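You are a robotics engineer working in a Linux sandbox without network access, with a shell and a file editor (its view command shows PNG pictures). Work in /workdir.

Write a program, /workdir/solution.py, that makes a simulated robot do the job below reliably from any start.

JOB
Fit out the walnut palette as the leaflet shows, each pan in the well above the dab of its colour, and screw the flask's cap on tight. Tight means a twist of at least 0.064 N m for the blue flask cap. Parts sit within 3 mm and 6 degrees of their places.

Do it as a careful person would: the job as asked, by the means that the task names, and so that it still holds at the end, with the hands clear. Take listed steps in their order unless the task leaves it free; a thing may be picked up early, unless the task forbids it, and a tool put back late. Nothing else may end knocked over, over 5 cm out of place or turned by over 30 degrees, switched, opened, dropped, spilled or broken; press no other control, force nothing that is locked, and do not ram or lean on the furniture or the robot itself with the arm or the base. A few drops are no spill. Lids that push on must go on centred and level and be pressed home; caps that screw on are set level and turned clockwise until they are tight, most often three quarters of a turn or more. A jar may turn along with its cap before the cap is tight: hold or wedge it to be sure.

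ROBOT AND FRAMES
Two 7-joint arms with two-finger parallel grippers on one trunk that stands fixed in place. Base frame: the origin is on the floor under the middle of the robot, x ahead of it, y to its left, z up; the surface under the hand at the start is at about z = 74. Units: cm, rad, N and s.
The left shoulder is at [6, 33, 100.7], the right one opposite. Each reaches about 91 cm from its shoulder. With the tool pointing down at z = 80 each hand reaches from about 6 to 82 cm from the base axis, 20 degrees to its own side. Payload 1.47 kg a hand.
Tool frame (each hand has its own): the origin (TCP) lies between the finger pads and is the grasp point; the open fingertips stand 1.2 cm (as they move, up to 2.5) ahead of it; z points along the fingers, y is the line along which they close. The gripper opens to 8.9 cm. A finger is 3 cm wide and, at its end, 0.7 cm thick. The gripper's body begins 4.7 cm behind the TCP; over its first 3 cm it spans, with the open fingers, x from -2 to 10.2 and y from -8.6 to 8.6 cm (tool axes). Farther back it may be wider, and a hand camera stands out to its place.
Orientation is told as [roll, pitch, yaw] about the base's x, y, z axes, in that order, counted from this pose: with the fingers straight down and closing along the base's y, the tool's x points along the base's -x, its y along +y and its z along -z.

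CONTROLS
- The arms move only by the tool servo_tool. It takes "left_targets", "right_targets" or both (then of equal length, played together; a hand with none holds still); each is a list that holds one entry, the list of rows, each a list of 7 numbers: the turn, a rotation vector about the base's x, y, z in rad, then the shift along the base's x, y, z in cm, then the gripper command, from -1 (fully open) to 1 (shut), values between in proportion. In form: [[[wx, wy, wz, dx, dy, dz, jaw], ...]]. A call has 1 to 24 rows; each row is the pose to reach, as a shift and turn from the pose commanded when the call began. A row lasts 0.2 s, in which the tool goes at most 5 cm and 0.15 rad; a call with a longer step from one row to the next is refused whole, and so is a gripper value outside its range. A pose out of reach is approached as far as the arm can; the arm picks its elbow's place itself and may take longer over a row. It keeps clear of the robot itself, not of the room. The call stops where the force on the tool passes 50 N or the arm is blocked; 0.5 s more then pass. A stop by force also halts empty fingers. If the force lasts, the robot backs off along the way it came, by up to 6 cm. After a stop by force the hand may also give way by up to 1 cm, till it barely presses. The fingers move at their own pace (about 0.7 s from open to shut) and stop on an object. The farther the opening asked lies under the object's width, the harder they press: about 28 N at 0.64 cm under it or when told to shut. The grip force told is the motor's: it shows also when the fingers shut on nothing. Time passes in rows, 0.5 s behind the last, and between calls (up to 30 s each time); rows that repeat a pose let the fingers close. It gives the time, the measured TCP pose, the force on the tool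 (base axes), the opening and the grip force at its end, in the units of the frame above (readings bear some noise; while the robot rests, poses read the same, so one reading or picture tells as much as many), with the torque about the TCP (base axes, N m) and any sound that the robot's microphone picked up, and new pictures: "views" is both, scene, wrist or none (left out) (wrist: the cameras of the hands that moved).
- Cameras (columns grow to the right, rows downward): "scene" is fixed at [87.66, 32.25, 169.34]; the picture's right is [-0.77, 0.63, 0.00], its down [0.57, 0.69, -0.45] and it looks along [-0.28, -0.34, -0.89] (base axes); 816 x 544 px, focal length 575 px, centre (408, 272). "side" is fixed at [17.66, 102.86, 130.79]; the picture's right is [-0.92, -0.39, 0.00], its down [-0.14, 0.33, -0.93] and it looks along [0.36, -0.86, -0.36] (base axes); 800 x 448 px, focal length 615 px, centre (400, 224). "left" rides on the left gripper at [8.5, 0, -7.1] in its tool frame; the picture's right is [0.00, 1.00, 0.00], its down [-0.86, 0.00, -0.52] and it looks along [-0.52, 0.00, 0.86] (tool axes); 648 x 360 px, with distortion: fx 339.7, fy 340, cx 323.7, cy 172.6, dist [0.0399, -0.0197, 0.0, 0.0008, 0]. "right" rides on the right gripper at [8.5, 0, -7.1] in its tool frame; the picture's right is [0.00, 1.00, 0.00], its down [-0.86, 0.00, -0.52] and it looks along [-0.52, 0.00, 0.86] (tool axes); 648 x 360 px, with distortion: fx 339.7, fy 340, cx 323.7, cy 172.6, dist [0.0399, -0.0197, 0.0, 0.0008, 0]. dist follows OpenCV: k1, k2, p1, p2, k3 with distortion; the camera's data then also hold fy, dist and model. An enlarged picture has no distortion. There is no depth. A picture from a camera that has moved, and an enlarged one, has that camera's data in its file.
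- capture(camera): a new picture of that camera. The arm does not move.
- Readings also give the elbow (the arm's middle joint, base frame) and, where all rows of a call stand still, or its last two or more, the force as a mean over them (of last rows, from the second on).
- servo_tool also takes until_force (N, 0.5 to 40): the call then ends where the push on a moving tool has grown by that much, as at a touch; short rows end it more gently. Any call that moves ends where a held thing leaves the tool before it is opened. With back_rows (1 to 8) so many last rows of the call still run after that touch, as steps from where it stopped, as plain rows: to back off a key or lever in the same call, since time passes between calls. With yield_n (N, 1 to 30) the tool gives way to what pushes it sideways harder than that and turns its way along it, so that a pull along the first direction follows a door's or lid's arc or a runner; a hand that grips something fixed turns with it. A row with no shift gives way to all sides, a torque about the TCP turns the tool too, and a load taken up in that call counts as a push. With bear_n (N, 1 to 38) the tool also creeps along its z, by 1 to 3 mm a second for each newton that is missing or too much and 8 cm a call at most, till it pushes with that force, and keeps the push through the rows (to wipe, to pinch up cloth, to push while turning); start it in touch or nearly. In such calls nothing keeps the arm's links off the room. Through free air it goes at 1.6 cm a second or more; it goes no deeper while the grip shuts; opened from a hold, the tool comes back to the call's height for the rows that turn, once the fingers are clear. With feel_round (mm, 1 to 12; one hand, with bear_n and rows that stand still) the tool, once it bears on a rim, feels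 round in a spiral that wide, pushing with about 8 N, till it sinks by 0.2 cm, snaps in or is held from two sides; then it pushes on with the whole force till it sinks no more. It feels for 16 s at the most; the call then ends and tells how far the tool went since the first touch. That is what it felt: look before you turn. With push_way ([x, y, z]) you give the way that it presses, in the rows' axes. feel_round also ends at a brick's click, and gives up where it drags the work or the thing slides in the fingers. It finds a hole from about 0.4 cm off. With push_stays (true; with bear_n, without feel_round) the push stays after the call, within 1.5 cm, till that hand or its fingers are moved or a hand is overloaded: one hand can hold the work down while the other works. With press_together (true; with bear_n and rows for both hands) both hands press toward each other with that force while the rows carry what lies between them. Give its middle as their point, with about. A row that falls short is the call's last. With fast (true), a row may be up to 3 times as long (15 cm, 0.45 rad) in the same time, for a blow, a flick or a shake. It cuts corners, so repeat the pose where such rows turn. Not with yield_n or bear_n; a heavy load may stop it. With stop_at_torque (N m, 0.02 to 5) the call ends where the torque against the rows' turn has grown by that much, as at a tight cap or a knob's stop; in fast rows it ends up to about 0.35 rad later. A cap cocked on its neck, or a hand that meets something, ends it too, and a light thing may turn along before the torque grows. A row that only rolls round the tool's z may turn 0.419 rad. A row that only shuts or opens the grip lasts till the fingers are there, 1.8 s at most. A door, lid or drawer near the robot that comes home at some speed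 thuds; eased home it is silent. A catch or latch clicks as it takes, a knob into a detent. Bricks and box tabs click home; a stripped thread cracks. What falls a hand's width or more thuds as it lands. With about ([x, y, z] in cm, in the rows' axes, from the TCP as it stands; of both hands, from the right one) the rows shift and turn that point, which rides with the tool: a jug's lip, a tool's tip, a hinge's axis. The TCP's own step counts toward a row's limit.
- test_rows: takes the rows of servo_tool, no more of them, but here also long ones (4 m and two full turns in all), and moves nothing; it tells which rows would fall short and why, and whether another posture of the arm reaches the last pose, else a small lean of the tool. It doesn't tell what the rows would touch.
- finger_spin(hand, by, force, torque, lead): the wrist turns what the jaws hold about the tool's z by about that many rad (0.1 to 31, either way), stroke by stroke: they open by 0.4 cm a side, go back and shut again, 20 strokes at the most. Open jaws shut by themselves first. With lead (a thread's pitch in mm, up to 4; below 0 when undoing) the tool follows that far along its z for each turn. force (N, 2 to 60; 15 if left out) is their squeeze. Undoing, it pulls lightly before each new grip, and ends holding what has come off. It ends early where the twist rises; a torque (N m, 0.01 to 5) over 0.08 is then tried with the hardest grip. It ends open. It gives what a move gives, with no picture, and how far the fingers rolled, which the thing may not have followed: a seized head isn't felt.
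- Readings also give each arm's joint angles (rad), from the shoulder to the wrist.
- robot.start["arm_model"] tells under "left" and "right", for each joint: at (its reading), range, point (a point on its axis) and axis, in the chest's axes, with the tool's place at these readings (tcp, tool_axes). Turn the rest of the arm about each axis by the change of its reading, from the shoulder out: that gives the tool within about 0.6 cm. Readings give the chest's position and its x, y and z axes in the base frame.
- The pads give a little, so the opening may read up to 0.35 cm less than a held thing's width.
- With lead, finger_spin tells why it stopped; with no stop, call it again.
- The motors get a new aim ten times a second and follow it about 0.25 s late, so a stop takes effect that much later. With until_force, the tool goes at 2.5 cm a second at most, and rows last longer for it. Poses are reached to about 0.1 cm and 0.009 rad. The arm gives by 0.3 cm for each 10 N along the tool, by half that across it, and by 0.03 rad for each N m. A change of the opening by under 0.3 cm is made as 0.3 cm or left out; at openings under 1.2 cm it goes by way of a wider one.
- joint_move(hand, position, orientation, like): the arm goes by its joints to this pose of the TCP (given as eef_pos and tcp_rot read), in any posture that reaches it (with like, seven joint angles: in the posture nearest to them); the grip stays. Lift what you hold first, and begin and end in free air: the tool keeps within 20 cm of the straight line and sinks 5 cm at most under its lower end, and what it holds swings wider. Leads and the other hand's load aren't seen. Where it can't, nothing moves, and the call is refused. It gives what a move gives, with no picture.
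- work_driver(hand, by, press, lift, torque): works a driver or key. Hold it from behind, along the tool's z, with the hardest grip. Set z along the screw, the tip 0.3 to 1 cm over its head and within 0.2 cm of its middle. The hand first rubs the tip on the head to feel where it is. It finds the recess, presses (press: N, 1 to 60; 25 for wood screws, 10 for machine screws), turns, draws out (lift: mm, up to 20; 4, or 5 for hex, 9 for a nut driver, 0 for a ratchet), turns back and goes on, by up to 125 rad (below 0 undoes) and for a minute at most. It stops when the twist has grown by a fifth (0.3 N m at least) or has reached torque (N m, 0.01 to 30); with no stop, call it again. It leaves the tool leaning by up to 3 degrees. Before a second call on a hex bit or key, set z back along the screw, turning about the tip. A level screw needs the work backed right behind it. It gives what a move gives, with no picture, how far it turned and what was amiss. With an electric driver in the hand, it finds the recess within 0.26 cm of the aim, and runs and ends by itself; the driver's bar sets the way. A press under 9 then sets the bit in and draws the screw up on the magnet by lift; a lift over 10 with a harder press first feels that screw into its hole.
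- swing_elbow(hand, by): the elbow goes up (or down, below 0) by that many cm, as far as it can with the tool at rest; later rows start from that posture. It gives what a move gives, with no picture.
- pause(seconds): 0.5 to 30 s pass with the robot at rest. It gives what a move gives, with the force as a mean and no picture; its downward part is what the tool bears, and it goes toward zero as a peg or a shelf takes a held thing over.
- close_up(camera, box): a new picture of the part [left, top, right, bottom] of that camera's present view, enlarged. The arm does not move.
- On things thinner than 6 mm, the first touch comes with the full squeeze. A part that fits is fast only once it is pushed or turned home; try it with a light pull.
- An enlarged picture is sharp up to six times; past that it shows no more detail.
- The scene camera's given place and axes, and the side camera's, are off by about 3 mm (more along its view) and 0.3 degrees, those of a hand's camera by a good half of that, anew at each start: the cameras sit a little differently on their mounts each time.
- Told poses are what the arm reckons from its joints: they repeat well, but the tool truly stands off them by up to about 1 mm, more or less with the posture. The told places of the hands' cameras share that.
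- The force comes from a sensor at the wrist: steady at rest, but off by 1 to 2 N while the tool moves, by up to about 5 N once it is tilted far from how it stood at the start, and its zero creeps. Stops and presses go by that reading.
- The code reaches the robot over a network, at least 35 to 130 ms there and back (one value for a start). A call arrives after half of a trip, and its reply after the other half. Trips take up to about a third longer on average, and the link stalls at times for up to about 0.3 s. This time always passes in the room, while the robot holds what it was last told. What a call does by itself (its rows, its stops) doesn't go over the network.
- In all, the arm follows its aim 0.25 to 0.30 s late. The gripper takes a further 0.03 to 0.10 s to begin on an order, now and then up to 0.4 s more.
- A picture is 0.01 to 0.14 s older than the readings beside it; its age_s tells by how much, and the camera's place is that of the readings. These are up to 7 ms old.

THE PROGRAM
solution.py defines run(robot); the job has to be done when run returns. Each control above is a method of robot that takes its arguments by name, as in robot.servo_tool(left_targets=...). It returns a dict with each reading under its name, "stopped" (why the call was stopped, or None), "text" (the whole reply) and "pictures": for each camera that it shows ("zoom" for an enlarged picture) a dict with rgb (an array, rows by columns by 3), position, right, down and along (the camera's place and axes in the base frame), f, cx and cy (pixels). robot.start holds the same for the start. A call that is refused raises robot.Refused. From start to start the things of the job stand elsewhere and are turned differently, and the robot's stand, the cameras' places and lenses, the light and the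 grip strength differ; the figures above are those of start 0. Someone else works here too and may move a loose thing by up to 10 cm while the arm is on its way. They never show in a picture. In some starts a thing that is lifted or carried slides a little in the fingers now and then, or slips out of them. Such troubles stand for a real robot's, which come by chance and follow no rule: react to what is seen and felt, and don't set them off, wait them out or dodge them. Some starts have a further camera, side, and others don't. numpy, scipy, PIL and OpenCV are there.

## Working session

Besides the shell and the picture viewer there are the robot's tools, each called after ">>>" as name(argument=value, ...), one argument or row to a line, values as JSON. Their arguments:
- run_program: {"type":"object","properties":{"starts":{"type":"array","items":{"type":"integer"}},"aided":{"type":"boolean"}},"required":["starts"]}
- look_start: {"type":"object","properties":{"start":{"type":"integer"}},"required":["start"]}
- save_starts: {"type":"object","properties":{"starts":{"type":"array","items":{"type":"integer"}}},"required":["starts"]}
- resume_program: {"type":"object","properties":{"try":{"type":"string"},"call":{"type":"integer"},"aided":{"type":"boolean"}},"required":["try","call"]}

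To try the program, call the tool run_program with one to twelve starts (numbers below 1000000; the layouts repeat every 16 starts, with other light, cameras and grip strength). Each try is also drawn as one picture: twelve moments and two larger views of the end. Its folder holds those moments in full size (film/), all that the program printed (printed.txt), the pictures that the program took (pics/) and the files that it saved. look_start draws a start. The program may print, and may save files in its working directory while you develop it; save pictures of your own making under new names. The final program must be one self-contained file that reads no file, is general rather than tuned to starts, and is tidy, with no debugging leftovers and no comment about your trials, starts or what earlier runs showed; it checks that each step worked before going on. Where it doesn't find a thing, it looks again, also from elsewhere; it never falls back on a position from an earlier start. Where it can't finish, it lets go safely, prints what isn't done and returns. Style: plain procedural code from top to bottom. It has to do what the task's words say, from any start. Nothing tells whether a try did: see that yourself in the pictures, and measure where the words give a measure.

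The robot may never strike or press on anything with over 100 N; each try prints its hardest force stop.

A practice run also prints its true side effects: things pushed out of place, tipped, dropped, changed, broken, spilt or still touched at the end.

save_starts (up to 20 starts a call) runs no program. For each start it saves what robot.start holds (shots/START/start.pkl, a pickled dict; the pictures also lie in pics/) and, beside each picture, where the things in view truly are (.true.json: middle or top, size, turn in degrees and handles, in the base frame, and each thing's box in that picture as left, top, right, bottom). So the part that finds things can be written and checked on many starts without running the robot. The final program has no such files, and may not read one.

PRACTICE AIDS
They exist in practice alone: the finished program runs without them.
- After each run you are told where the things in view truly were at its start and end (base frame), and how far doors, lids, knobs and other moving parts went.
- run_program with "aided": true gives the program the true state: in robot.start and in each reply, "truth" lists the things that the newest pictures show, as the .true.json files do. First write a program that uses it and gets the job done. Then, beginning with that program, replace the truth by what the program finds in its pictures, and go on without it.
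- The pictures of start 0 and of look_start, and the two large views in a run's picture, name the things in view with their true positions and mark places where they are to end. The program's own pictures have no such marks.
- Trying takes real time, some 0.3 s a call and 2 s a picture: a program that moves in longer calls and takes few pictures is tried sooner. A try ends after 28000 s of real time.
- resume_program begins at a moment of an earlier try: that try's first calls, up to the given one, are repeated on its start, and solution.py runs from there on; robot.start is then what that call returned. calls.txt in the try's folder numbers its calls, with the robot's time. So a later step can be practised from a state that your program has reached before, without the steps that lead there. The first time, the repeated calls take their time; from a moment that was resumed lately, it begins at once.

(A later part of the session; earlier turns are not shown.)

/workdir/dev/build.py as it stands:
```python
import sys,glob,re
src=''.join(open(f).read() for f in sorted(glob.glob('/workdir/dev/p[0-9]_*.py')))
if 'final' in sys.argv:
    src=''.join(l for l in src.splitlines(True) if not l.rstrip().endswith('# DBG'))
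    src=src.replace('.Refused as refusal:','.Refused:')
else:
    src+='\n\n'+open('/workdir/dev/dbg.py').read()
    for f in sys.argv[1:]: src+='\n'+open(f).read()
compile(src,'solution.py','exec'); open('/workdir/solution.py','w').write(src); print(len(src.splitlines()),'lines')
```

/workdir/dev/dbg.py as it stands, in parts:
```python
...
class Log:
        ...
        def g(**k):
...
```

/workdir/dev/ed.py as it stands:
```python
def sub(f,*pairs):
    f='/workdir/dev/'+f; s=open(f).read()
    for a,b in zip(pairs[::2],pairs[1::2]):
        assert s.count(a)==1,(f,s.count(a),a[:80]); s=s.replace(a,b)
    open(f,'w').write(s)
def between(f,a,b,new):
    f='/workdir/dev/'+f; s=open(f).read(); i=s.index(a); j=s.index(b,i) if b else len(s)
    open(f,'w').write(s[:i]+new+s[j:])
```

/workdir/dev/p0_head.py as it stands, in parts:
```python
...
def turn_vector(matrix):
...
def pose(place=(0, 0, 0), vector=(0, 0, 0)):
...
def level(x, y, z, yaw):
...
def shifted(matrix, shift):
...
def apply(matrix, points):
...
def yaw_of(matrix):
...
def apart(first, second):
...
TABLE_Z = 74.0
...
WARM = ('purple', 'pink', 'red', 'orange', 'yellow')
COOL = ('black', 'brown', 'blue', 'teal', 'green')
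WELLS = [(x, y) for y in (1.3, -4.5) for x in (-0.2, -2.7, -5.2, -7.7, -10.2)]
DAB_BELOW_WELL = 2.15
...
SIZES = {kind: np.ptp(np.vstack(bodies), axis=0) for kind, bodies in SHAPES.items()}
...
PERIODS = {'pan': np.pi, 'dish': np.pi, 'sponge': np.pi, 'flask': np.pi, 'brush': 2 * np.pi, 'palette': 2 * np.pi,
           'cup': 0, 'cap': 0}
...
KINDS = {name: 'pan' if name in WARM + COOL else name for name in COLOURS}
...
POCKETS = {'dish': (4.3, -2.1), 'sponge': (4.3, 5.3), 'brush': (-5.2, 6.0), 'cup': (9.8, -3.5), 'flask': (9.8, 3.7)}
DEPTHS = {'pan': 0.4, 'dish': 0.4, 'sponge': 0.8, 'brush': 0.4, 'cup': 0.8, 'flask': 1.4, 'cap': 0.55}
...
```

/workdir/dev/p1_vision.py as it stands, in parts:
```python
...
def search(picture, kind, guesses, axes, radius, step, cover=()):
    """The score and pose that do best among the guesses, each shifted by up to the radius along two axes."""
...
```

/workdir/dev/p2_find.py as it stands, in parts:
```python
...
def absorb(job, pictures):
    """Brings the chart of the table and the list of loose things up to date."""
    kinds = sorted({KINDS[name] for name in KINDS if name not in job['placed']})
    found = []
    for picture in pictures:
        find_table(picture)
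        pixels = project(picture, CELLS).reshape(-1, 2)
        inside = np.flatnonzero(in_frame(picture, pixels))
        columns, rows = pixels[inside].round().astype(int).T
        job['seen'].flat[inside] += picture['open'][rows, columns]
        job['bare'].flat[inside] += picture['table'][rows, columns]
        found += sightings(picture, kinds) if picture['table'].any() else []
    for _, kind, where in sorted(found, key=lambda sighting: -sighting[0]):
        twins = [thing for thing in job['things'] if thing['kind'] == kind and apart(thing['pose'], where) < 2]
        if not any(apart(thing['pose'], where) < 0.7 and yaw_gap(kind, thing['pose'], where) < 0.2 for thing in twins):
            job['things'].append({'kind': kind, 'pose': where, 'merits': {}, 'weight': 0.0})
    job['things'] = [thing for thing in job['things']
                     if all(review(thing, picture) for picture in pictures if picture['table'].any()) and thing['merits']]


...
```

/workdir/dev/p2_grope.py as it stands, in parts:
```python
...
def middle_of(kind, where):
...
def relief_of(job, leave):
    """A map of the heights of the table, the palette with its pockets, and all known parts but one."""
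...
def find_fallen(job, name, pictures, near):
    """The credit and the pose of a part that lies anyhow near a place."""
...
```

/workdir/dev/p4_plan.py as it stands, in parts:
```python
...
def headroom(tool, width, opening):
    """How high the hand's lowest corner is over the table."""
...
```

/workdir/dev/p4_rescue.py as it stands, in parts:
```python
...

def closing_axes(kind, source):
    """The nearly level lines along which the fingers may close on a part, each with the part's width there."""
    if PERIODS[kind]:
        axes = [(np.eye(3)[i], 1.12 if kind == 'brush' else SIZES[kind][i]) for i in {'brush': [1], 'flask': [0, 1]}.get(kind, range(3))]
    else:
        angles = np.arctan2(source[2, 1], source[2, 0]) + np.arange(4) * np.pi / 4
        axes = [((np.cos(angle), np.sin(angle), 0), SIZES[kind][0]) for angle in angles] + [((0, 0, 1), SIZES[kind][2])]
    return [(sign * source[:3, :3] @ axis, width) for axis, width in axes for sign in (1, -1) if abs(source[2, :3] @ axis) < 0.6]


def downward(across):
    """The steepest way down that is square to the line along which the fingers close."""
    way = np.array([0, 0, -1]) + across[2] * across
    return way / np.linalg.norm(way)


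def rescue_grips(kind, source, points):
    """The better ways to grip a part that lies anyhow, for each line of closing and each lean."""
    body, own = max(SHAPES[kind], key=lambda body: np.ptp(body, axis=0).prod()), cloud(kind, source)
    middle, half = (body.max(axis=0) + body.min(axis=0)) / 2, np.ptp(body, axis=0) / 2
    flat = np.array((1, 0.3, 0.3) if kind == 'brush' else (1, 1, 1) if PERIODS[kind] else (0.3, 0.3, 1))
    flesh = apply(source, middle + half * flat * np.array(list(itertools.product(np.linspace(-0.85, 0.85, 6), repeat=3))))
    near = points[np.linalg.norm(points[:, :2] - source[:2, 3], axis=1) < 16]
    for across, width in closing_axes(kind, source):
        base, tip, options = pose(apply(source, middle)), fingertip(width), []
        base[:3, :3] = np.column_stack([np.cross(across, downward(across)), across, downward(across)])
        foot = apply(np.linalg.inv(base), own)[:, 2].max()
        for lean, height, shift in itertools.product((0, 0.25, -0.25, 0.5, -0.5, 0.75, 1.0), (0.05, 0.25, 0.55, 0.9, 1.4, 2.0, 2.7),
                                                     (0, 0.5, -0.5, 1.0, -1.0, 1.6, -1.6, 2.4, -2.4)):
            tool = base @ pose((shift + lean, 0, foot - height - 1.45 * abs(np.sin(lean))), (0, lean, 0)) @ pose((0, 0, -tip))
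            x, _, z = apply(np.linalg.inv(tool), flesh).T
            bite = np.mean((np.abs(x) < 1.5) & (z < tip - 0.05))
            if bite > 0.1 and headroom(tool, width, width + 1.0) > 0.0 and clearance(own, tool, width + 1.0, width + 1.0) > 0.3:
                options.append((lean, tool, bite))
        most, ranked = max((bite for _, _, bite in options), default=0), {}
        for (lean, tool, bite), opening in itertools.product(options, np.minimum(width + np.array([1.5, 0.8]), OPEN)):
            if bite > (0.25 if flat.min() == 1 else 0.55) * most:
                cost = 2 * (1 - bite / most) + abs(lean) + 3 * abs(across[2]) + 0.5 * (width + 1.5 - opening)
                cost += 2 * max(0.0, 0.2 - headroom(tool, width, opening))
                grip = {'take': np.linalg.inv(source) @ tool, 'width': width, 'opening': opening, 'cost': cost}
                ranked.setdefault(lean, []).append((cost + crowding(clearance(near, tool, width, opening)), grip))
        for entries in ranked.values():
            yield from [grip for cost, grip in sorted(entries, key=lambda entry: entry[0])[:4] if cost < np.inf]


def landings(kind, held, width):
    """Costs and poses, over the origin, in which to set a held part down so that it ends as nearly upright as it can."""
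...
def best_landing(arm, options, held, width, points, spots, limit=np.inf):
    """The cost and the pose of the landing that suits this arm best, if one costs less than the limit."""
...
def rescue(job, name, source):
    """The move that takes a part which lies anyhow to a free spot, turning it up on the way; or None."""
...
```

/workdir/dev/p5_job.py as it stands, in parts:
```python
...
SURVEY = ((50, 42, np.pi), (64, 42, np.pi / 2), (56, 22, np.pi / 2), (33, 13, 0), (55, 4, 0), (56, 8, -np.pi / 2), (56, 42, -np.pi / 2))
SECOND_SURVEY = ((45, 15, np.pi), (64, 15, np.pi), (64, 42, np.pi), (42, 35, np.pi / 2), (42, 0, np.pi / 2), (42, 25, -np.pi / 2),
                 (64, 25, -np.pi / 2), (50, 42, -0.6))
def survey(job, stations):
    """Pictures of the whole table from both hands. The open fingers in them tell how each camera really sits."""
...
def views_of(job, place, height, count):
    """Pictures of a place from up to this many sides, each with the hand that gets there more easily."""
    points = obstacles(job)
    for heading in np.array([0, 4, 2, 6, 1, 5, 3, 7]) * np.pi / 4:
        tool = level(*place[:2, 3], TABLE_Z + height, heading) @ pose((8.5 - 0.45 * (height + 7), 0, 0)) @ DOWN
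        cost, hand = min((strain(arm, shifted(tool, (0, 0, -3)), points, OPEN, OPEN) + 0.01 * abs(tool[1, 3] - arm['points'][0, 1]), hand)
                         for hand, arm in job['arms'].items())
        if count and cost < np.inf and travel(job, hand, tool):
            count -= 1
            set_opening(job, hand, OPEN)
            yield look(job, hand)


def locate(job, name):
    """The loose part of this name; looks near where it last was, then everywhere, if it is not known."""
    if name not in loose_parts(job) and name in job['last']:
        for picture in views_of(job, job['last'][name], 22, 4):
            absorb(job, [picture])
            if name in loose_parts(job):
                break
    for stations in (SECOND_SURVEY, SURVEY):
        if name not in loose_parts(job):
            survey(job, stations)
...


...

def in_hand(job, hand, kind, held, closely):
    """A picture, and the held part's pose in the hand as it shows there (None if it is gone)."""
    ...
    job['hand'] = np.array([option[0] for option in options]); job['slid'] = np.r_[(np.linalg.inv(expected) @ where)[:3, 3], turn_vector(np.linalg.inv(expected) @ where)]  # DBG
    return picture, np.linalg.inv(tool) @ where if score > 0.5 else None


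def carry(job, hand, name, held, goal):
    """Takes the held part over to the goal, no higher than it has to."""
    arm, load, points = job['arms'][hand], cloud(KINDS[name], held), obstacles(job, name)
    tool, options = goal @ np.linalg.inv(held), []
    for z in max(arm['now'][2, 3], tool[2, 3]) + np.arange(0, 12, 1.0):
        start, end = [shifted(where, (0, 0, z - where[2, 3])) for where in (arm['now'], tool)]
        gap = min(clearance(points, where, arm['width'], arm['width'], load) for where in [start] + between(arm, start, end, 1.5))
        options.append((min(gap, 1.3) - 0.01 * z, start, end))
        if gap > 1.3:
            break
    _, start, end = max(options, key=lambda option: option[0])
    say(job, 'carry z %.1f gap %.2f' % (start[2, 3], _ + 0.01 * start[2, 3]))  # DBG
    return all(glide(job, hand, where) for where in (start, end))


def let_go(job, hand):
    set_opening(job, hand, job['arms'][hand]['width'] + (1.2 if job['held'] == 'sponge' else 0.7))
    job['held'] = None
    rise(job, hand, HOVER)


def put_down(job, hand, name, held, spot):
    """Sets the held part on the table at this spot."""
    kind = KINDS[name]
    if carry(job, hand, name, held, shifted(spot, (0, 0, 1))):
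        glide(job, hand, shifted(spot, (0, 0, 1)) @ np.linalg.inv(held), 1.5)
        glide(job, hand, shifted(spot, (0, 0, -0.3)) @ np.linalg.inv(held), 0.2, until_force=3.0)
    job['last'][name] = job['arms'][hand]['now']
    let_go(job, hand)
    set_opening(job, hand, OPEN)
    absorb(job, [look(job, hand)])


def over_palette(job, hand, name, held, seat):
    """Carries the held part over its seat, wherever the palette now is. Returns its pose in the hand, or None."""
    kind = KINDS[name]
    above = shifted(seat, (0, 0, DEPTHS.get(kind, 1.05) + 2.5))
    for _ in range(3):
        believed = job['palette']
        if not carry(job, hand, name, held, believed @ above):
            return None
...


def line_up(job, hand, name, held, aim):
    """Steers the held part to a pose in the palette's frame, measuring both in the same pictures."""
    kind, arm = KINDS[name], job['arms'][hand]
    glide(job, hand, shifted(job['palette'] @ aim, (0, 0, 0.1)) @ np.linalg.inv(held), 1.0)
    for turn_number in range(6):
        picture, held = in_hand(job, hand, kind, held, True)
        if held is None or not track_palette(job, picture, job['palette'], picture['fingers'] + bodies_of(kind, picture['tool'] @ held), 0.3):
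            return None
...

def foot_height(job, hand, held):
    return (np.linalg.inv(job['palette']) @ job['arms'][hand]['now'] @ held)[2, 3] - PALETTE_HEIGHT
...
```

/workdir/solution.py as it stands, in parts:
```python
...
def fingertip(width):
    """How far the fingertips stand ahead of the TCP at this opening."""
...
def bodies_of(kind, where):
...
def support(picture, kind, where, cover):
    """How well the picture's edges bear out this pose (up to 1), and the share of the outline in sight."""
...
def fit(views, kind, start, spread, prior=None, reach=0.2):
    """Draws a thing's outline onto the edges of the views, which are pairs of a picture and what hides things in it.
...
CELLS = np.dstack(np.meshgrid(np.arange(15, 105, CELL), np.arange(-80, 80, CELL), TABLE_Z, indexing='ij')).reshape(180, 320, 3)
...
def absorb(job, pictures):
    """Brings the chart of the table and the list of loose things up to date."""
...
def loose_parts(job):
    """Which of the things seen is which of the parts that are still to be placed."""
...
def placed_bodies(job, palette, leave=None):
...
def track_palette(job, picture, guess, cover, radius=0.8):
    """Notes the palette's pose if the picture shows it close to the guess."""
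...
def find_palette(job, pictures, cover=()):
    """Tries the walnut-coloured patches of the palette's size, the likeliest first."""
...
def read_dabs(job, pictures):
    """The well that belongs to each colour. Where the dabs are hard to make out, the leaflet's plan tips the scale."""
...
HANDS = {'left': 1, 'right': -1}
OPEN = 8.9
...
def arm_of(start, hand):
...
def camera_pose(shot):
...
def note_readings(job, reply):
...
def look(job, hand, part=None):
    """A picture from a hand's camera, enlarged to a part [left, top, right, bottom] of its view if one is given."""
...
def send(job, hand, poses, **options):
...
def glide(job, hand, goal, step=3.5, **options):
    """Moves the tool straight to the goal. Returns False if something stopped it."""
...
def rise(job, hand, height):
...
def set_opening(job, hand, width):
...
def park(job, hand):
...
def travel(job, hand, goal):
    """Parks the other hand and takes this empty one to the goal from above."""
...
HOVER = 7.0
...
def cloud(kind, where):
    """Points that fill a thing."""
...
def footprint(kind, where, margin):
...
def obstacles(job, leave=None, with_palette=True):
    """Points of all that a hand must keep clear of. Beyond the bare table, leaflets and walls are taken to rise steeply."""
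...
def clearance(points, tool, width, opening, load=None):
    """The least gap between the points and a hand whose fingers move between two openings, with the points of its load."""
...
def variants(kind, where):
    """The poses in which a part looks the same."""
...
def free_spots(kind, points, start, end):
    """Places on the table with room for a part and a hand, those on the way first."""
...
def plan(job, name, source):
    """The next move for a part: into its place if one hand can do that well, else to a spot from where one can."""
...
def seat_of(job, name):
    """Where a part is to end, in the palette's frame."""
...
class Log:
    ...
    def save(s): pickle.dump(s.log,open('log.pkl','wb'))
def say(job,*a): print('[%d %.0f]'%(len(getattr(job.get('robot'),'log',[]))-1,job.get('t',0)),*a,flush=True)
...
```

```bash
cd /workdir && python3 - <<'EOF'
exec(open('/workdir/dev/ed.py').read())
f='p4_rescue.py'
between(f,"def closing_axes","def downward",'''def closing_axes(kind, source):
    """The lines along which the fingers may close on a part: direction, width, and the share of its body that they can bear on."""
    length, width, height = SIZES[kind]
    if kind == 'brush':
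        axes = [((0, 1, 0), 1.12, (1, 0.3, 0.3))]
    elif PERIODS[kind]:
        axes = [((1, 0, 0), length, 1), ((0, 1, 0), width, 1), ((0, 0, 1), height, (0.5, 0.3, 1) if kind == 'flask' else 1)]
    else:
        angles = np.arctan2(source[2, 1], source[2, 0]) + np.arange(4) * np.pi / 4
        axes = [((np.cos(angle), np.sin(angle), 0), width, (0.3, 0.3, 1)) for angle in angles] + [((0, 0, 1), height, 1)]
    return [(sign * source[:3, :3] @ axis, size, share) for axis, size, share in axes for sign in (1, -1) if abs(source[2, :3] @ axis) < 0.7]


''')
sub(f,"""    flat = np.array((1, 0.3, 0.3) if kind == 'brush' else (1, 1, 1) if PERIODS[kind] else (0.3, 0.3, 1))
    flesh = apply(source, middle + half * flat * np.array(list(itertools.product(np.linspace(-0.85, 0.85, 6), repeat=3))))
""","",
"""    for across, width in closing_axes(kind, source):
        base, tip, options = pose(apply(source, middle)), fingertip(width), []
""","""    for across, width, share in closing_axes(kind, source):
        flesh = apply(source, middle + half * share * np.array(list(itertools.product(np.linspace(-0.85, 0.85, 6), repeat=3))))
        centre = apply(source, middle)
        base, tip, options = pose(centre + across * (across @ (middle_of(kind, source) - centre))), fingertip(width), []
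""","(0.25 if flat.min() == 1 else 0.55)","(0.25 if share == 1 else 0.55)")

f='p5_job.py'
between(f,"def locate","def in_hand",'''def follow_palette(job, pictures):
    """Brings the palette's pose up to date from pictures that have been absorbed."""
    if any(track_palette(job, picture, job['palette'], picture['fingers']) for picture in pictures) or find_palette(job, pictures):
        views = [(picture, picture['fingers'] + placed_bodies(job, job['palette'])) for picture in pictures]
        job['palette'] = fit(views, 'palette', job['palette'], (1.0, 1.0, 0.1, 0.003, 0.003, 0.1))


def search_for(job, name):
    """Looks from four sides for a part that may lie anyhow, first where it last was and then round about."""
    for shift in ((0, 0, 0), (0, 18, 0), (0, -18, 0), (-16, 0, 0), (16, 0, 0)):
        place, score, where = job['last'][name][:3, 3] + shift, 0.0, None
        for _ in range(2):
            pictures = list(views_of(job, place, 18, 4))
            absorb(job, pictures)
            pictures = [picture for picture in pictures if picture['table'].any()]
            if not pictures:
                break
            follow_palette(job, pictures)
            score, where = find_fallen(job, name, pictures, place)
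            say(job, 'FALLEN', name, len(pictures), 'score %.2f' % score, 'at', middle_of(KINDS[name], where), 'up', where[2, :3], 'on palette', apply(np.linalg.inv(job['palette']), middle_of(KINDS[name], where)), 'from', place)  # DBG
            if score < 0.4 or score > 0.85 or apart(where, pose(place)) < 7:
                break
            place = middle_of(KINDS[name], where)
        if score > 0.56:
            return where
        if name in loose_parts(job) and loose_parts(job)[name]['merits'][name] > 0.7:
            break
    return None


def locate(job, name):
    """The pose of a part that is still to be placed, or None if it is nowhere to be seen."""
    if name in job['last'] and (name in job['astray'] or name not in loose_parts(job)):
        job['astray'].discard(name)
        where, thing = search_for(job, name), loose_parts(job).get(name)
        if where is not None and not (thing and apart(thing['pose'], where) < 1 and where[2, 2] > 0.99 and where[2, 3] < TABLE_Z + 0.5):
            others = [thing for other, thing in loose_parts(job).items() if other != name]
            job['things'] = [thing for thing in job['things'] if any(thing is other for other in others)
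                             or apart(thing['pose'], pose(middle_of(KINDS[name], where))) > SIZES[KINDS[name]].max() / 2]
            job['bare'] += 20 * (np.linalg.norm(CELLS - middle_of(KINDS[name], where), axis=2) < SIZES[KINDS[name]].max() / 2 + 3)
            return where
    for stations in (SECOND_SURVEY, SURVEY):
        if name not in loose_parts(job):
            survey(job, stations)
    return loose_parts(job)[name]['pose'] if name in loose_parts(job) else None


# ---------------------------------------------------------------- handling

# Where a part is aimed, try after try, as shifts along and across the tool.
AIMS = ((-0.03, 0), (-0.1, 0), (0.04, 0), (-0.03, -0.08), (-0.03, 0.08), (-0.17, 0), (0.11, 0))


def sight(job, hand, name, planned):
    """Looks at a standing part from above. Returns its exact pose, or None if it is not where it was."""
    thing = loose_parts(job)[name]
    set_opening(job, hand, OPEN)
    absorb(job, [look(job, hand)])
    say(job, 'hover', name, hand, 'merit %.2f' % thing['merits'][name], 'moved', thing['pose'][:3, 3] - planned[:3, 3], job['arms'][hand]['joints'])  # DBG
    if loose_parts(job).get(name) is not thing or apart(thing['pose'], planned) > 1:
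        return None
    return level(*thing['pose'][:2, 3], TABLE_Z, yaw_of(thing['pose'] if PERIODS[thing['kind']] else planned))


def pick_up(job, name, source, move):
    """Goes down round a part, grips it and lifts it a little. Backs off if something is in the way or the width is wrong."""
    hand, kind, width, tool = move['hand'], KINDS[name], move['width'], source @ move['take']
    arm, down = job['arms'][hand], downward(tool[:3, 1])
    set_opening(job, hand, move['opening'])
    top = -((cloud(kind, source) - apply(tool, (0, 0, fingertip(width)))) @ down).min()
    glide(job, hand, shifted(tool, -min(top + 2.0, HOVER - 1) * down))
    glide(job, hand, tool, 0.5, until_force=6.0)
    if arm['now'][2, 3] < tool[2, 3] + 0.25:
        reached = set_opening(job, hand, width - 0.5 if kind == 'sponge' else 0)
        say(job, 'closed %.2f %.1f' % (reached, arm['squeeze']), arm['now'][:3, 3] - tool[:3, 3])  # DBG
        if holding(arm) and (kind == 'sponge' or abs(reached - width) < 0.3):
            job['held'], job['holder'] = name, hand
            job['things'] = [thing for thing in job['things'] if apart(thing['pose'], source) > 1.7]
            job['bare'] += 20 * footprint(kind, source, 1.3)
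            rise(job, hand, 1.0)
            return True
        set_opening(job, hand, max(reached + 0.7, move['opening']))
    say(job, 'no grip', arm['now'][:3, 3] - tool[:3, 3])  # DBG
    glide(job, hand, shifted(arm['now'], -HOVER * down), 2.0)
    return False


def holding(arm):
    return arm['width'] > 0.6 and arm['squeeze'] > 0.7


''')
between(f,"def carry","def over_palette",'''def carry(job, hand, name, held, goal):
    """Takes the held part over to the goal, no higher than it has to. Returns whether it got there."""
    arm, load, points = job['arms'][hand], cloud(KINDS[name], held), obstacles(job, name)
    tool, options = goal @ np.linalg.inv(held), []
    for z in max(arm['now'][2, 3], tool[2, 3]) + np.arange(0, 12, 1.0):
        start, end = [shifted(where, (0, 0, z - where[2, 3])) for where in (arm['now'], tool)]
        gap = min(clearance(points, where, arm['width'], arm['width'], load) for where in [start] + between(arm, start, end, 1.5))
        options.append((min(gap, 1.3) - 0.01 * z, start, end))
        if gap > 1.3:
            break
    _, start, end = max(options, key=lambda option: option[0])
    say(job, 'carry z %.1f gap %.2f' % (start[2, 3], _ + 0.01 * start[2, 3]))  # DBG
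    return holding(arm) and all(glide(job, hand, where, 2.5) for where in (start, end))


def let_go(job):
    """Opens the hand that holds a part, or has lost it, and takes it clear."""
    name, hand = job['held'], job['holder']
    arm = job['arms'][hand]
    job['held'], job['last'][name] = None, arm['now'] @ pose((0, 0, 2))
    set_opening(job, hand, arm['width'] + (1.2 if name == 'sponge' else 0.7))
    rise(job, hand, HOVER)


def lower_and_let_go(job):
    """Lowers a part that is still in the hand until it rests on something, and lets go."""
    arm = job['arms'][job['holder']]
    if holding(arm):
        depth = headroom(arm['now'], arm['width'], arm['width']) + 0.1
        glide(job, job['holder'], shifted(arm['now'], (0, 0, -depth)), 0.25, until_force=3.0)
    let_go(job)


def put_down(job, hand, name, held, goal):
    """Sets the held part on the table. Returns whether it stayed in the hand until then."""
    arrived = carry(job, hand, name, held, shifted(goal, (0, 0, 1)))
    if arrived:
        glide(job, hand, shifted(goal, (0, 0, 1.5)) @ np.linalg.inv(held), 1.5)
    arrived = arrived and holding(job['arms'][hand])
    lower_and_let_go(job)
    return arrived


def put_aside(job, hand, name, held):
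    """Takes a part that won't go in back to the table, to grip it anew."""
    arm, points = job['arms'][hand], obstacles(job, name)
    spots = free_spots(KINDS[name], points, arm['now'], arm['now'])[:9:3]
    goal = best_landing(arm, landings(KINDS[name], held, arm['width']), held, arm['width'], points, spots)[1]
    if goal is not None and holding(arm):
        put_down(job, hand, name, held, goal)
    else:
        lower_and_let_go(job)


''')
between(f,"def foot_height",None,'''def still_to_go(job, hand, held, seat):
    """How high the held part's foot is over its seat."""
    return (np.linalg.inv(job['palette']) @ job['arms'][hand]['now'] @ held)[2, 3] - seat[2, 3]


def wiggle(job, hand):
    """Bears down lightly while the hand goes round a small spiral and back to its middle."""
    steps = np.arange(24)
    radii = np.minimum(np.minimum(0.03 + 0.01 * steps, 0.12), 0.04 * steps[::-1])
    shifts = radii[:, None] * np.column_stack([np.cos(steps * np.pi / 3), np.sin(steps * np.pi / 3), 0 * steps])
    send(job, hand, [shifted(job['arms'][hand]['now'], shift) for shift in shifts], bear_n=3.0, push_way=[0, 0, -1])


def insert(job, hand, name, held, seat):
    """Lowers the held part into its seat; where it catches on the rim, wiggles it in or tries again a little to one side."""
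    kind, arm = KINDS[name], job['arms'][hand]
    depth = DEPTHS[kind]
    # The fingers meet the palette before the brush is right down; it drops the rest of the way into its groove.
    slack = 0.6 if kind == 'brush' else 0.11 + 0.45 * (depth - 0.4)
    for aim in AIMS:
        aside = job['palette'][:2, :2].T @ arm['now'][:2, :2] @ aim
        held = line_up(job, hand, name, held, shifted(seat, (*aside, depth + 0.2)))
        if held is None:
            return False
        glide(job, hand, shifted(arm['now'], (0, 0, -still_to_go(job, hand, held, seat) - 0.12)), 0.15, until_force=3.0)
        first = still_to_go(job, hand, held, seat)  # DBG
        if still_to_go(job, hand, held, seat) > 0.1 and kind != 'brush' and holding(arm):
            wiggle(job, hand)
        say(job, 'insert', name, aim, 'left %.2f %.2f' % (first, still_to_go(job, hand, held, seat)))  # DBG
        if still_to_go(job, hand, held, seat) < slack and holding(arm):
            return True
        rise(job, hand, depth + 0.3 - still_to_go(job, hand, held, seat))
    return False


def cap_seat(job, hand, held, seat):
    """Where the held cap rests on the thread of the flask's neck, as the hand's camera shows the flask."""
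    picture = dict(look(job, hand), relief=relief_of(job, 'flask'))
    cover = picture['fingers'] + bodies_of('cap', picture['tool'] @ held)
    flask = fit([(picture, cover)], 'flask', job['palette'] @ job['placed']['flask'], (0.1, 0.1, 0.05, 0.003, 0.003, 0.03))
    neck = apply(np.linalg.inv(job['palette']) @ flask, (0, 0, SIZES['flask'][2] - DEPTHS['cap']))
    say(job, 'neck', neck)  # DBG
    return shifted(seat, neck - seat[:3, 3])


def screw_tight(job, hand):
    """Turns the cap clockwise until it resists. One that sticks at once or never takes hold is unscrewed again."""
    arm, robot, rolled = job['arms'][hand], job['robot'], 0.0
    for _ in range(3):
        reply = note_readings(job, robot.finger_spin(hand=hand, by=16.0, force=25.0, torque=CAP_TORQUE, lead=3.0))
        rolled += reply['fingers rolled']
        say(job, 'spin', reply['text'][-150:].replace(chr(10), ' | '))  # DBG
        if reply['stopped']:
            break
    outcome = reply['stopped'] or ''
    job['tight'] = 'torque' in outcome and rolled > 3
    if not job['tight'] and 'nothing' not in outcome:
        note_readings(job, robot.finger_spin(hand=hand, by=-min(rolled, 16.0) - 4.0, force=25.0, lead=-3.0))
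    arm['jaw'] = 1.0 if holding(arm) else 1 - 2 * arm['width'] / OPEN
    return job['tight']


def sits_well(job, name, where):
    """Whether this pose of a part is that of its seat."""
    kind = KINDS[name]
    seat = max(variants(kind, job['palette'] @ seat_of(job, name)), key=lambda goal: np.sum(goal[:3, :3] * where[:3, :3]))
    angles = turn_vector(np.linalg.inv(seat) @ where) * (kind != 'brush', 1, PERIODS[kind] > 0)
    job['sit'] = np.r_[(np.linalg.inv(seat) @ pose(middle_of(kind, where)))[:3, 3] - (0, 0, SIZES[kind][2] / 2), angles]  # DBG
    return np.linalg.norm(middle_of(kind, where) - middle_of(kind, seat)) < 0.24 and np.linalg.norm(angles) < 0.08


def seen_in_place(job, name, pictures):
    """Whether the pictures show a part sitting in its seat."""
    kind, relief = KINDS[name], relief_of(job, name)
    views = [(dict(picture, relief=relief), picture['fingers']) for picture in pictures]
    where = fit(views, kind, job['palette'] @ seat_of(job, name), (0.3, 0.3, 0.1, 0.05, 0.05, 0.1), reach=0.25)
    edges, shares = np.array([support(picture, kind, where, cover) for picture, cover in views]).T
    sits_well(job, name, where); say(job, 'SEATED', name, job['sit'][:3], job['sit'][3:], np.array([edges @ shares / max(shares.sum(), 1e-9), shares.sum()]))  # DBG
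    return edges @ shares > max(0.55 * shares.sum(), 0.1) and sits_well(job, name, where)


def seat_part(job, hand, name, held, seat):
    """Puts the held part into its seat and checks it there, or takes it back to the table. Returns whether it is in."""
    seen = over_palette(job, hand, name, held, seat)
    done = seen is not None and insert(job, hand, name, seen, cap_seat(job, hand, seen, seat) if name == 'cap' else seat)
    if not done or (name == 'cap' and not screw_tight(job, hand)):
        say(job, 'FAILED', name, holding(job['arms'][hand]))  # DBG
        put_aside(job, hand, name, held if seen is None else seen)
        return False
    let_go(job)
    set_opening(job, hand, OPEN)
    picture = look(job, hand)
    track_palette(job, picture, job['palette'], picture['fingers'] + bodies_of(KINDS[name], job['palette'] @ seat))
    return seen_in_place(job, name, [picture])


def fit_in(job, name):
    """Gets one part into its place, from wherever it lies or falls on the way. Returns whether that worked."""
    for _ in range(14):
        source = locate(job, name)
        if source is None:
            return False
        if sits_well(job, name, source) and (name != 'cap' or job['tight']):
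            return True
        standing = name in loose_parts(job) and loose_parts(job)[name]['pose'] is source
        usual = standing and plan(job, name, source)
        move = usual or rescue(job, name, source)
        if not move:
            return False
        say(job, 'PLAN', name, move['hand'], 'final' if move['final'] else 'relay' if usual else 'RESCUE', 'cost %.2f' % move['cost'], source[:2, 3], move['goal'][:2, 3], 'lean %.2f %.2f' % (np.arccos(-(source @ move['take'])[2, 2] * 0.9999), np.arccos(-(move['goal'] @ move['tool'])[2, 2] * 0.9999)), 'w %.1f' % move['width'])  # DBG
        hand, held, seat = move['hand'], np.linalg.inv(move['tool']), np.linalg.inv(job['palette']) @ move['goal']
        job['last'][name] = pose(middle_of(KINDS[name], source))
        if not travel(job, hand, shifted(source @ move['take'], (0, 0, HOVER))):
            continue
        source = sight(job, hand, name, source) if usual else source
        if source is None:
            continue
        if pick_up(job, name, source, move):
            if move['final'] and seat_part(job, hand, name, held, seat):
                return True
            if not move['final'] and put_down(job, hand, name, held, move['goal']) and usual:
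                set_opening(job, hand, OPEN)
                absorb(job, [look(job, hand)])
                continue
        job['astray'].add(name)
        job['unsure'] = True
    return False


def inspect(job):
    """Looks the palette over, and takes the parts that don't seem to sit in it off the list of those placed."""
    pictures = list(views_of(job, job['palette'][:3, 3], 21, 3))
    absorb(job, pictures)
    follow_palette(job, pictures)
    for name in [name for name in job['placed'] if pictures and not seen_in_place(job, name, pictures)]:
        say(job, 'REDO', name)  # DBG
        job['last'][name] = job['palette'] @ job['placed'].pop(name)
        job['astray'].add(name)


def fit_out(job):
    """Finds the kit and puts the parts in, in the leaflet's order, until all are in or one of them fails."""
    pictures = survey(job, SURVEY)
    if not find_palette(job, pictures):
        pictures = survey(job, SECOND_SURVEY)
        if not find_palette(job, pictures):
            return
    job['seats'] = dict(POCKETS, **read_dabs(job, pictures))
    job['last'] = {name: thing['pose'] for name, thing in loose_parts(job).items()}
    say(job, 'palette', job['palette'][:3, 3], np.degrees(yaw_of(job['palette'])), [job['seats'][n] for n in WARM + COOL] == WELLS, [arm['offset'] for arm in job['arms'].values()])  # DBG
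    say(job, {n: (round(t['merits'][n], 2), t['pose'][:2, 3].round(1).tolist()) for n, t in loose_parts(job).items()})  # DBG
    for step, name in enumerate(ORDER):
        job['unsure'] = name == ORDER[-1]
        if not fit_in(job, name):
            return
        job['placed'][name] = seat_of(job, name)
        if job['unsure']:
            inspect(job)
        for earlier in [earlier for earlier in ORDER[:step + 1] if earlier not in job['placed']]:
            if not fit_in(job, earlier):
                return
            job['placed'][earlier] = seat_of(job, earlier)


def run(robot):
    robot = Log(robot)  # DBG
    job = {'robot': robot, 'arms': {hand: arm_of(robot.start, hand) for hand in HANDS}, 'things': [], 'placed': {}, 'last': {},
           'astray': set(), 'held': None, 'tight': False, 'seen': np.zeros(CELLS.shape[:2], int), 'bare': np.zeros(CELLS.shape[:2], int)}
    note_readings(job, robot.start)
    for hand, arm in job['arms'].items():
        arm.update(jaw=-1.0, offset=np.zeros(3), mount=np.linalg.inv(arm['now']) @ camera_pose(robot.start['pictures'][hand]))
    try:
        fit_out(job)
    except robot.Refused as error:
        print('The robot refused a call:', error)
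        if job['held']:
            lower_and_let_go(job)
    except Exception:  # DBG
        import traceback; say(job, traceback.format_exc())  # DBG
    for hand in HANDS:
        park(job, hand)
    missing = [name for name in ORDER if name not in job['placed']]
    print('Not done: ' + ', '.join(missing) if missing else 'All parts are in and the cap is tight.')
    robot.save()  # DBG
    print(' ' * 2500)  # DBG
''')
sub(f,"tool = level(*place[:2, 3], TABLE_Z + height","tool = level(*place[:2], TABLE_Z + height",
"""        if held is None or not track_palette(job, picture, job['palette'], picture['fingers'] + bodies_of(kind, picture['tool'] @ held), 0.3):""",
"""        if held is None or not track_palette(job, picture, job['palette'], picture['fingers'] + bodies_of(kind, picture['tool'] @ held), 0.4):""",
"return picture, np.linalg.inv(tool) @ where if score > 0.5 else None","return picture, np.linalg.inv(tool) @ where if score > 0.5 and holding(job['arms'][hand]) else None",
"DEPTHS.get(kind, 1.05) + 2.5","DEPTHS[kind] + 2.5 + 0.5 * (kind == 'cap')")
sub('p0_head.py',"WELLS = [","ORDER = WARM + COOL + ('dish', 'sponge', 'brush', 'cup', 'flask', 'cap')\nCAP_TORQUE = 0.1\nWELLS = [")
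EOF
python3 dev/build.py && python3 -m pyflakes solution.py 2>&1 | head
```

```text
1593 lines
python3.13: No module named pyflakes
```

```bash
cd /workdir && python3 - <<'EOF'
exec(open('/workdir/dev/ed.py').read())
f='p5_job.py'
sub(f,"""            job['bare'] += 20 * (np.linalg.norm(CELLS - middle_of(KINDS[name], where), axis=2) < SIZES[KINDS[name]].max() / 2 + 3)
""","""            job['bare'] += 20 * footprint(KINDS[name], where, 1.5)
""",
"""    glide(job, hand, shifted(tool, -min(top + 2.0, HOVER - 1) * down))
    glide(job, hand, tool, 0.5, until_force=6.0)
""","""    if glide(job, hand, shifted(tool, -min(top + 2.0, HOVER - 1) * down), 0.5, until_force=8.0):
        glide(job, hand, tool, 0.5, until_force=6.0)
""",
"""    arrived = carry(job, hand, name, held, shifted(goal, (0, 0, 1)))
    if arrived:
        glide(job, hand, shifted(goal, (0, 0, 1.5)) @ np.linalg.inv(held), 1.5)
    arrived = arrived and holding(job['arms'][hand])
    lower_and_let_go(job)
    return arrived
""","""    arrived = carry(job, hand, name, held, shifted(goal, (0, 0, 1)))
    lower_and_let_go(job)
    return arrived
""",
"(0, 0, -depth)), 0.25, until_force=3.0)","(0, 0, -depth)), 0.3, until_force=3.0)",
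"""    arm, points = job['arms'][hand], obstacles(job, name)
    spots = free_spots(KINDS[name], points, arm['now'], arm['now'])[:9:3]
    goal = best_landing(arm, landings(KINDS[name], held, arm['width']), held, arm['width'], points, spots)[1]
    if goal is not None and holding(arm):
        put_down(job, hand, name, held, goal)
    else:
        lower_and_let_go(job)
""","""    arm, points, goal = job['arms'][hand], obstacles(job, name), None
    if holding(arm):
        spots = free_spots(KINDS[name], points, arm['now'], arm['now'])[:9:3]
        goal = best_landing(arm, landings(KINDS[name], held, arm['width']), held, arm['width'], points, spots)[1]
    if goal is None:
        lower_and_let_go(job)
    else:
        put_down(job, hand, name, held, goal)
""",
"@ np.linalg.inv(held), 1.0)\n    for turn_number in range(6):","@ np.linalg.inv(held), 0.5, until_force=6.0)\n    for _ in range(6):")
sub('p2_find.py',"""    for _, kind, where in sorted(found, key=lambda sighting: -sighting[0]):
""","""    if 'palette' in job:
        found = [sighting for sighting in found if np.any(np.abs((np.linalg.inv(job['palette']) @ sighting[2])[:2, 3]) > SIZES['palette'][:2] / 2)]
    for _, kind, where in sorted(found, key=lambda sighting: -sighting[0]):
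""")
EOF
cat > tmp/summ.py <<'EOF'
import sys,glob,re,collections
W=int(sys.argv[2]) if len(sys.argv)>2 else 150
for d in sorted(glob.glob('/workdir/runs/%s_start*'%sys.argv[1]),key=lambda d:int(d.split('start')[1])):
    if len(sys.argv)>3 and d.split('start')[1] not in sys.argv[3:]: continue
    T=open(d+'/printed.txt').read().splitlines(); print('==',d.split('/')[-1])
    n=collections.Counter(l.split()[3] for l in T if '] insert' in l); print('  tries',' '.join('%s%d'%(k[:3],v) for k,v in n.items() if v>1), 'relays',sum(' relay ' in l for l in T))
    for l in T:
        s=re.sub(r'(\.\d\d)\d',r'\1',re.sub(' +',' ',l)).replace('the commanded pose is now the measured one','').replace('stopped in ','')
        if re.search('stop |FAILED|no grip|Not done|All parts|refused|Trace|Error|RESCUE|FALLEN|REDO|DROP|File ',l) and 'spin' not in l: print('  ',s[:W])
        elif 'hover' in l:
            m=re.search(r'merit (\S+) moved \[(.*?)\]',l); v=[float(x) for x in m[2].split()]
            if max(map(abs,v))>0.8 or float(m[1])<0.6: print('  ',s[:70])
        elif 'SEATED' in l:
            v=[[float(x) for x in g.split()] for g in re.findall(r'\[(.*?)\]',l)[1:]]
            if sum(x*x for x in v[0])>0.17**2 or sum(x*x for x in v[1])>0.055**2 or v[2][0]<0.62: print('  ',s[:100])
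        elif 'spin' in l: print('  ',l.split(']')[0],l[l.index('fingers rolled'):][:80])
EOF
python3 dev/build.py
```

```text
1593 lines
```

>>> run_program(
  starts=[1,4,7,13],
  aided=true,
)

```text
start 1: the program ran to its end; ended at 912 s after 514 calls; force stops 0; side effects: none; picture: runs/014_start1/film.png
truly, at the start (base frame, cm): walnut palette middle [43.2, -17.2, 75.0], turned -179.0 degrees; yellow whole pan middle [37.0, 1.9, 74.6], turned 118.0 degrees; orange whole pan middle [49.0, 24.1, 74.6], turned 16.0 degrees; red whole pan middle [39.9, 8.7, 74.6], turned 4.0 degrees; pink whole pan middle [54.3, 3.0, 74.6], turned 57.0 degrees; purple whole pan middle [68.8, -13.3, 74.6], turned 8.0 degrees; green whole pan middle [48.9, 16.1, 74.6], turned -41.0 degrees; teal whole pan middle [59.8, -8.0, 74.6], turned -70.0 degrees; blue whole pan middle [72.1, 18.1, 74.6], turned 119.0 degrees; brown whole pan middle [49.9, 8.5, 74.6], turned 75.0 degrees; black whole pan middle [68.0, 11.2, 74.6], turned -148.0 degrees; china mixing dish middle [54.7, -46.0, 74.7], turned 168.0 degrees; blotting sponge middle [44.8, -35.9, 75.1], turned -129.0 degrees; steel water cup middle [75.7, -48.6, 75.6], turned 72.0 degrees; water flask middle [57.4, -32.0, 77.2], turned -4.0 degrees; travel brush middle [68.9, -35.2, 74.6], turned 120.0 degrees
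truly, at the end (base frame, cm): walnut palette middle [43.2, -17.2, 75.0], turned -179.0 degrees; yellow whole pan middle [53.4, -18.3, 76.2], turned 1.0 degrees; orange whole pan middle [50.9, -18.4, 76.2], turned 1.0 degrees; red whole pan middle [48.4, -18.4, 76.2], turned 1.0 degrees; pink whole pan middle [45.9, -18.5, 76.2], turned 1.0 degrees; purple whole pan middle [43.4, -18.5, 76.2], turned -179.0 degrees; green whole pan middle [53.3, -12.6, 76.2], turned 1.0 degrees; teal whole pan middle [50.8, -12.6, 76.2], turned 1.0 degrees; blue whole pan middle [48.3, -12.7, 76.2], turned 1.0 degrees; brown whole pan middle [45.8, -12.6, 76.2], turned 1.0 degrees; black whole pan middle [43.3, -12.7, 76.2], turned -179.0 degrees; china mixing dish middle [38.9, -15.2, 76.3], turned -179.0 degrees; blotting sponge middle [39.0, -22.6, 76.3], turned -179.0 degrees; steel water cup middle [33.4, -13.9, 76.8], turned 117.0 degrees; water flask middle [33.5, -21.1, 77.8], turned 2.0 degrees; travel brush middle [48.4, -23.1, 76.2], turned -178.0 degrees

start 4: the program ran to its end; ended at 762 s after 441 calls; force stops 0; side effects: none; picture: runs/014_start4/film.png
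truly, at the start (base frame, cm): walnut palette middle [60.4, -16.4, 75.0], turned -88.0 degrees; yellow whole pan middle [68.3, 20.2, 74.6], turned 18.0 degrees; orange whole pan middle [53.1, 1.7, 74.6], turned -11.0 degrees; red whole pan middle [72.0, 5.8, 74.6], turned -79.0 degrees; pink whole pan middle [44.8, -25.1, 74.6], turned -1.0 degrees; purple whole pan middle [59.8, 17.4, 74.6], turned -161.0 degrees; green whole pan middle [53.4, 22.5, 74.6], turned -18.0 degrees; teal whole pan middle [62.5, 8.8, 74.6], turned 126.0 degrees; blue whole pan middle [34.0, 7.7, 74.6], turned 147.0 degrees; brown whole pan middle [75.2, -15.1, 74.6], turned -57.0 degrees; black whole pan middle [38.3, 0.8, 74.6], turned 105.0 degrees; china mixing dish middle [42.2, -33.2, 74.7], turned 20.0 degrees; blotting sponge middle [73.8, -26.9, 75.1], turned -177.0 degrees; steel water cup middle [59.9, -54.5, 75.6], turned -180.0 degrees; water flask middle [49.7, -46.3, 77.2], turned -7.0 degrees; travel brush middle [64.4, -40.9, 74.6], turned 116.0 degrees
truly, at the end (base frame, cm): walnut palette middle [60.4, -16.4, 75.0], turned -88.0 degrees; yellow whole pan middle [61.4, -6.2, 76.2], turned -89.0 degrees; orange whole pan middle [61.5, -8.6, 76.2], turned -88.0 degrees; red whole pan middle [61.6, -11.1, 76.2], turned -89.0 degrees; pink whole pan middle [61.6, -13.7, 76.2], turned 92.0 degrees; purple whole pan middle [61.7, -16.2, 76.2], turned 91.0 degrees; green whole pan middle [55.6, -6.3, 76.2], turned -88.0 degrees; teal whole pan middle [55.7, -8.8, 76.2], turned 91.0 degrees; blue whole pan middle [55.8, -11.3, 76.2], turned 91.0 degrees; brown whole pan middle [55.8, -13.8, 76.2], turned 91.0 degrees; black whole pan middle [55.8, -16.3, 76.2], turned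 92.0 degrees; china mixing dish middle [58.4, -20.8, 76.3], turned 92.0 degrees; blotting sponge middle [65.8, -20.5, 76.3], turned -88.0 degrees; steel water cup middle [57.1, -26.2, 76.8], turned -176.0 degrees; water flask middle [64.3, -26.1, 77.8], turned 92.0 degrees; travel brush middle [66.3, -11.1, 76.2], turned -88.0 degrees

start 7: the program ran to its end; ended at 1188 s after 637 calls; force stops 0; side effects: none; picture: runs/014_start7/film.png
truly, at the start (base frame, cm): walnut palette middle [55.5, 2.9, 75.0], turned -92.0 degrees; yellow whole pan middle [57.0, 31.7, 74.6], turned 47.0 degrees; orange whole pan middle [67.1, 21.1, 74.6], turned 64.0 degrees; red whole pan middle [64.7, 28.2, 74.6], turned -123.0 degrees; pink whole pan middle [73.3, 30.9, 74.6], turned 98.0 degrees; purple whole pan middle [32.1, 44.2, 74.6], turned 132.0 degrees; green whole pan middle [59.1, 23.8, 74.6], turned 132.0 degrees; teal whole pan middle [32.4, 16.5, 74.6], turned -71.0 degrees; blue whole pan middle [42.3, 26.4, 74.6], turned -59.0 degrees; brown whole pan middle [40.0, 10.3, 74.6], turned -8.0 degrees; black whole pan middle [49.2, 43.3, 74.6], turned 47.0 degrees; china mixing dish middle [39.4, -28.2, 74.7], turned -141.0 degrees; blotting sponge middle [45.9, -16.9, 75.1], turned 165.0 degrees; steel water cup middle [68.8, 8.1, 75.6], turned 33.0 degrees; water flask middle [69.4, -4.7, 77.2], turned 60.0 degrees; travel brush middle [67.4, -18.7, 74.6], turned 83.0 degrees
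truly, at the end (base frame, cm): walnut palette middle [55.6, 2.9, 75.0], turned -92.0 degrees; yellow whole pan middle [57.2, 13.1, 76.2], turned 88.0 degrees; orange whole pan middle [57.1, 10.5, 76.2], turned 88.0 degrees; red whole pan middle [57.0, 8.0, 76.2], turned -91.0 degrees; pink whole pan middle [56.9, 5.5, 76.2], turned 88.0 degrees; purple whole pan middle [56.9, 3.0, 76.2], turned 88.0 degrees; green whole pan middle [51.4, 13.2, 76.2], turned 89.0 degrees; teal whole pan middle [51.3, 10.7, 76.2], turned -92.0 degrees; blue whole pan middle [51.2, 8.2, 76.2], turned -92.0 degrees; brown whole pan middle [51.2, 5.7, 76.2], turned -92.0 degrees; black whole pan middle [51.1, 3.2, 76.2], turned 88.0 degrees; china mixing dish middle [53.4, -1.4, 76.3], turned -91.0 degrees; blotting sponge middle [60.7, -1.8, 76.7], turned -92.0 degrees; steel water cup middle [51.8, -6.8, 76.8], turned -80.0 degrees; water flask middle [59.0, -7.0, 77.8], turned -91.0 degrees; travel brush middle [61.7, 7.9, 76.2], turned -91.0 degrees

start 13: the program ran to its end; ended at 856 s after 510 calls; force stops 0; side effects: none; picture: runs/014_start13/film.png
truly, at the start (base frame, cm): walnut palette middle [60.6, -11.9, 75.0], turned 173.0 degrees; yellow whole pan middle [37.0, 16.7, 74.6], turned 33.0 degrees; orange whole pan middle [64.6, 12.9, 74.6], turned -79.0 degrees; red whole pan middle [68.0, 5.1, 74.6], turned 83.0 degrees; pink whole pan middle [60.1, 1.4, 74.6], turned -118.0 degrees; purple whole pan middle [50.7, 11.3, 74.6], turned 28.0 degrees; green whole pan middle [47.9, -27.2, 74.6], turned -106.0 degrees; teal whole pan middle [56.3, 16.4, 74.6], turned 90.0 degrees; blue whole pan middle [75.3, 11.6, 74.6], turned -119.0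 degrees; brown whole pan middle [43.7, -0.2, 74.6], turned 95.0 degrees; black whole pan middle [31.6, 3.8, 74.6], turned -31.0 degrees; china mixing dish middle [37.5, -19.9, 74.7], turned -14.0 degrees; blotting sponge middle [58.1, -50.5, 75.1], turned 70.0 degrees; steel water cup middle [29.9, -35.2, 75.6], turned 40.0 degrees; water flask middle [49.5, -55.3, 77.2], turned 49.0 degrees; travel brush middle [56.6, -35.0, 74.6], turned -136.0 degrees
truly, at the end (base frame, cm): walnut palette middle [60.7, -12.2, 75.0], turned 170.0 degrees; yellow whole pan middle [70.5, -15.3, 76.2], turned 170.0 degrees; orange whole pan middle [68.0, -14.8, 76.2], turned 170.0 degrees; red whole pan middle [65.6, -14.4, 76.2], turned -10.0 degrees; pink whole pan middle [63.1, -13.9, 76.2], turned 170.0 degrees; purple whole pan middle [60.6, -13.5, 76.2], turned -10.0 degrees; green whole pan middle [71.5, -9.6, 76.2], turned 170.0 degrees; teal whole pan middle [69.1, -9.1, 76.2], turned -10.0 degrees; blue whole pan middle [66.6, -8.7, 76.2], turned 170.0 degrees; brown whole pan middle [64.1, -8.2, 76.2], turned -10.0 degrees; black whole pan middle [61.7, -7.8, 76.2], turned -10.0 degrees; china mixing dish middle [56.8, -9.4, 76.3], turned -10.0 degrees; blotting sponge middle [55.5, -16.7, 76.3], turned 170.0 degrees; steel water cup middle [51.6, -7.0, 76.8], turned 79.0 degrees; water flask middle [50.4, -14.1, 77.8], turned 170.0 degrees; travel brush middle [64.5, -18.9, 76.2], turned 170.0 degrees
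```

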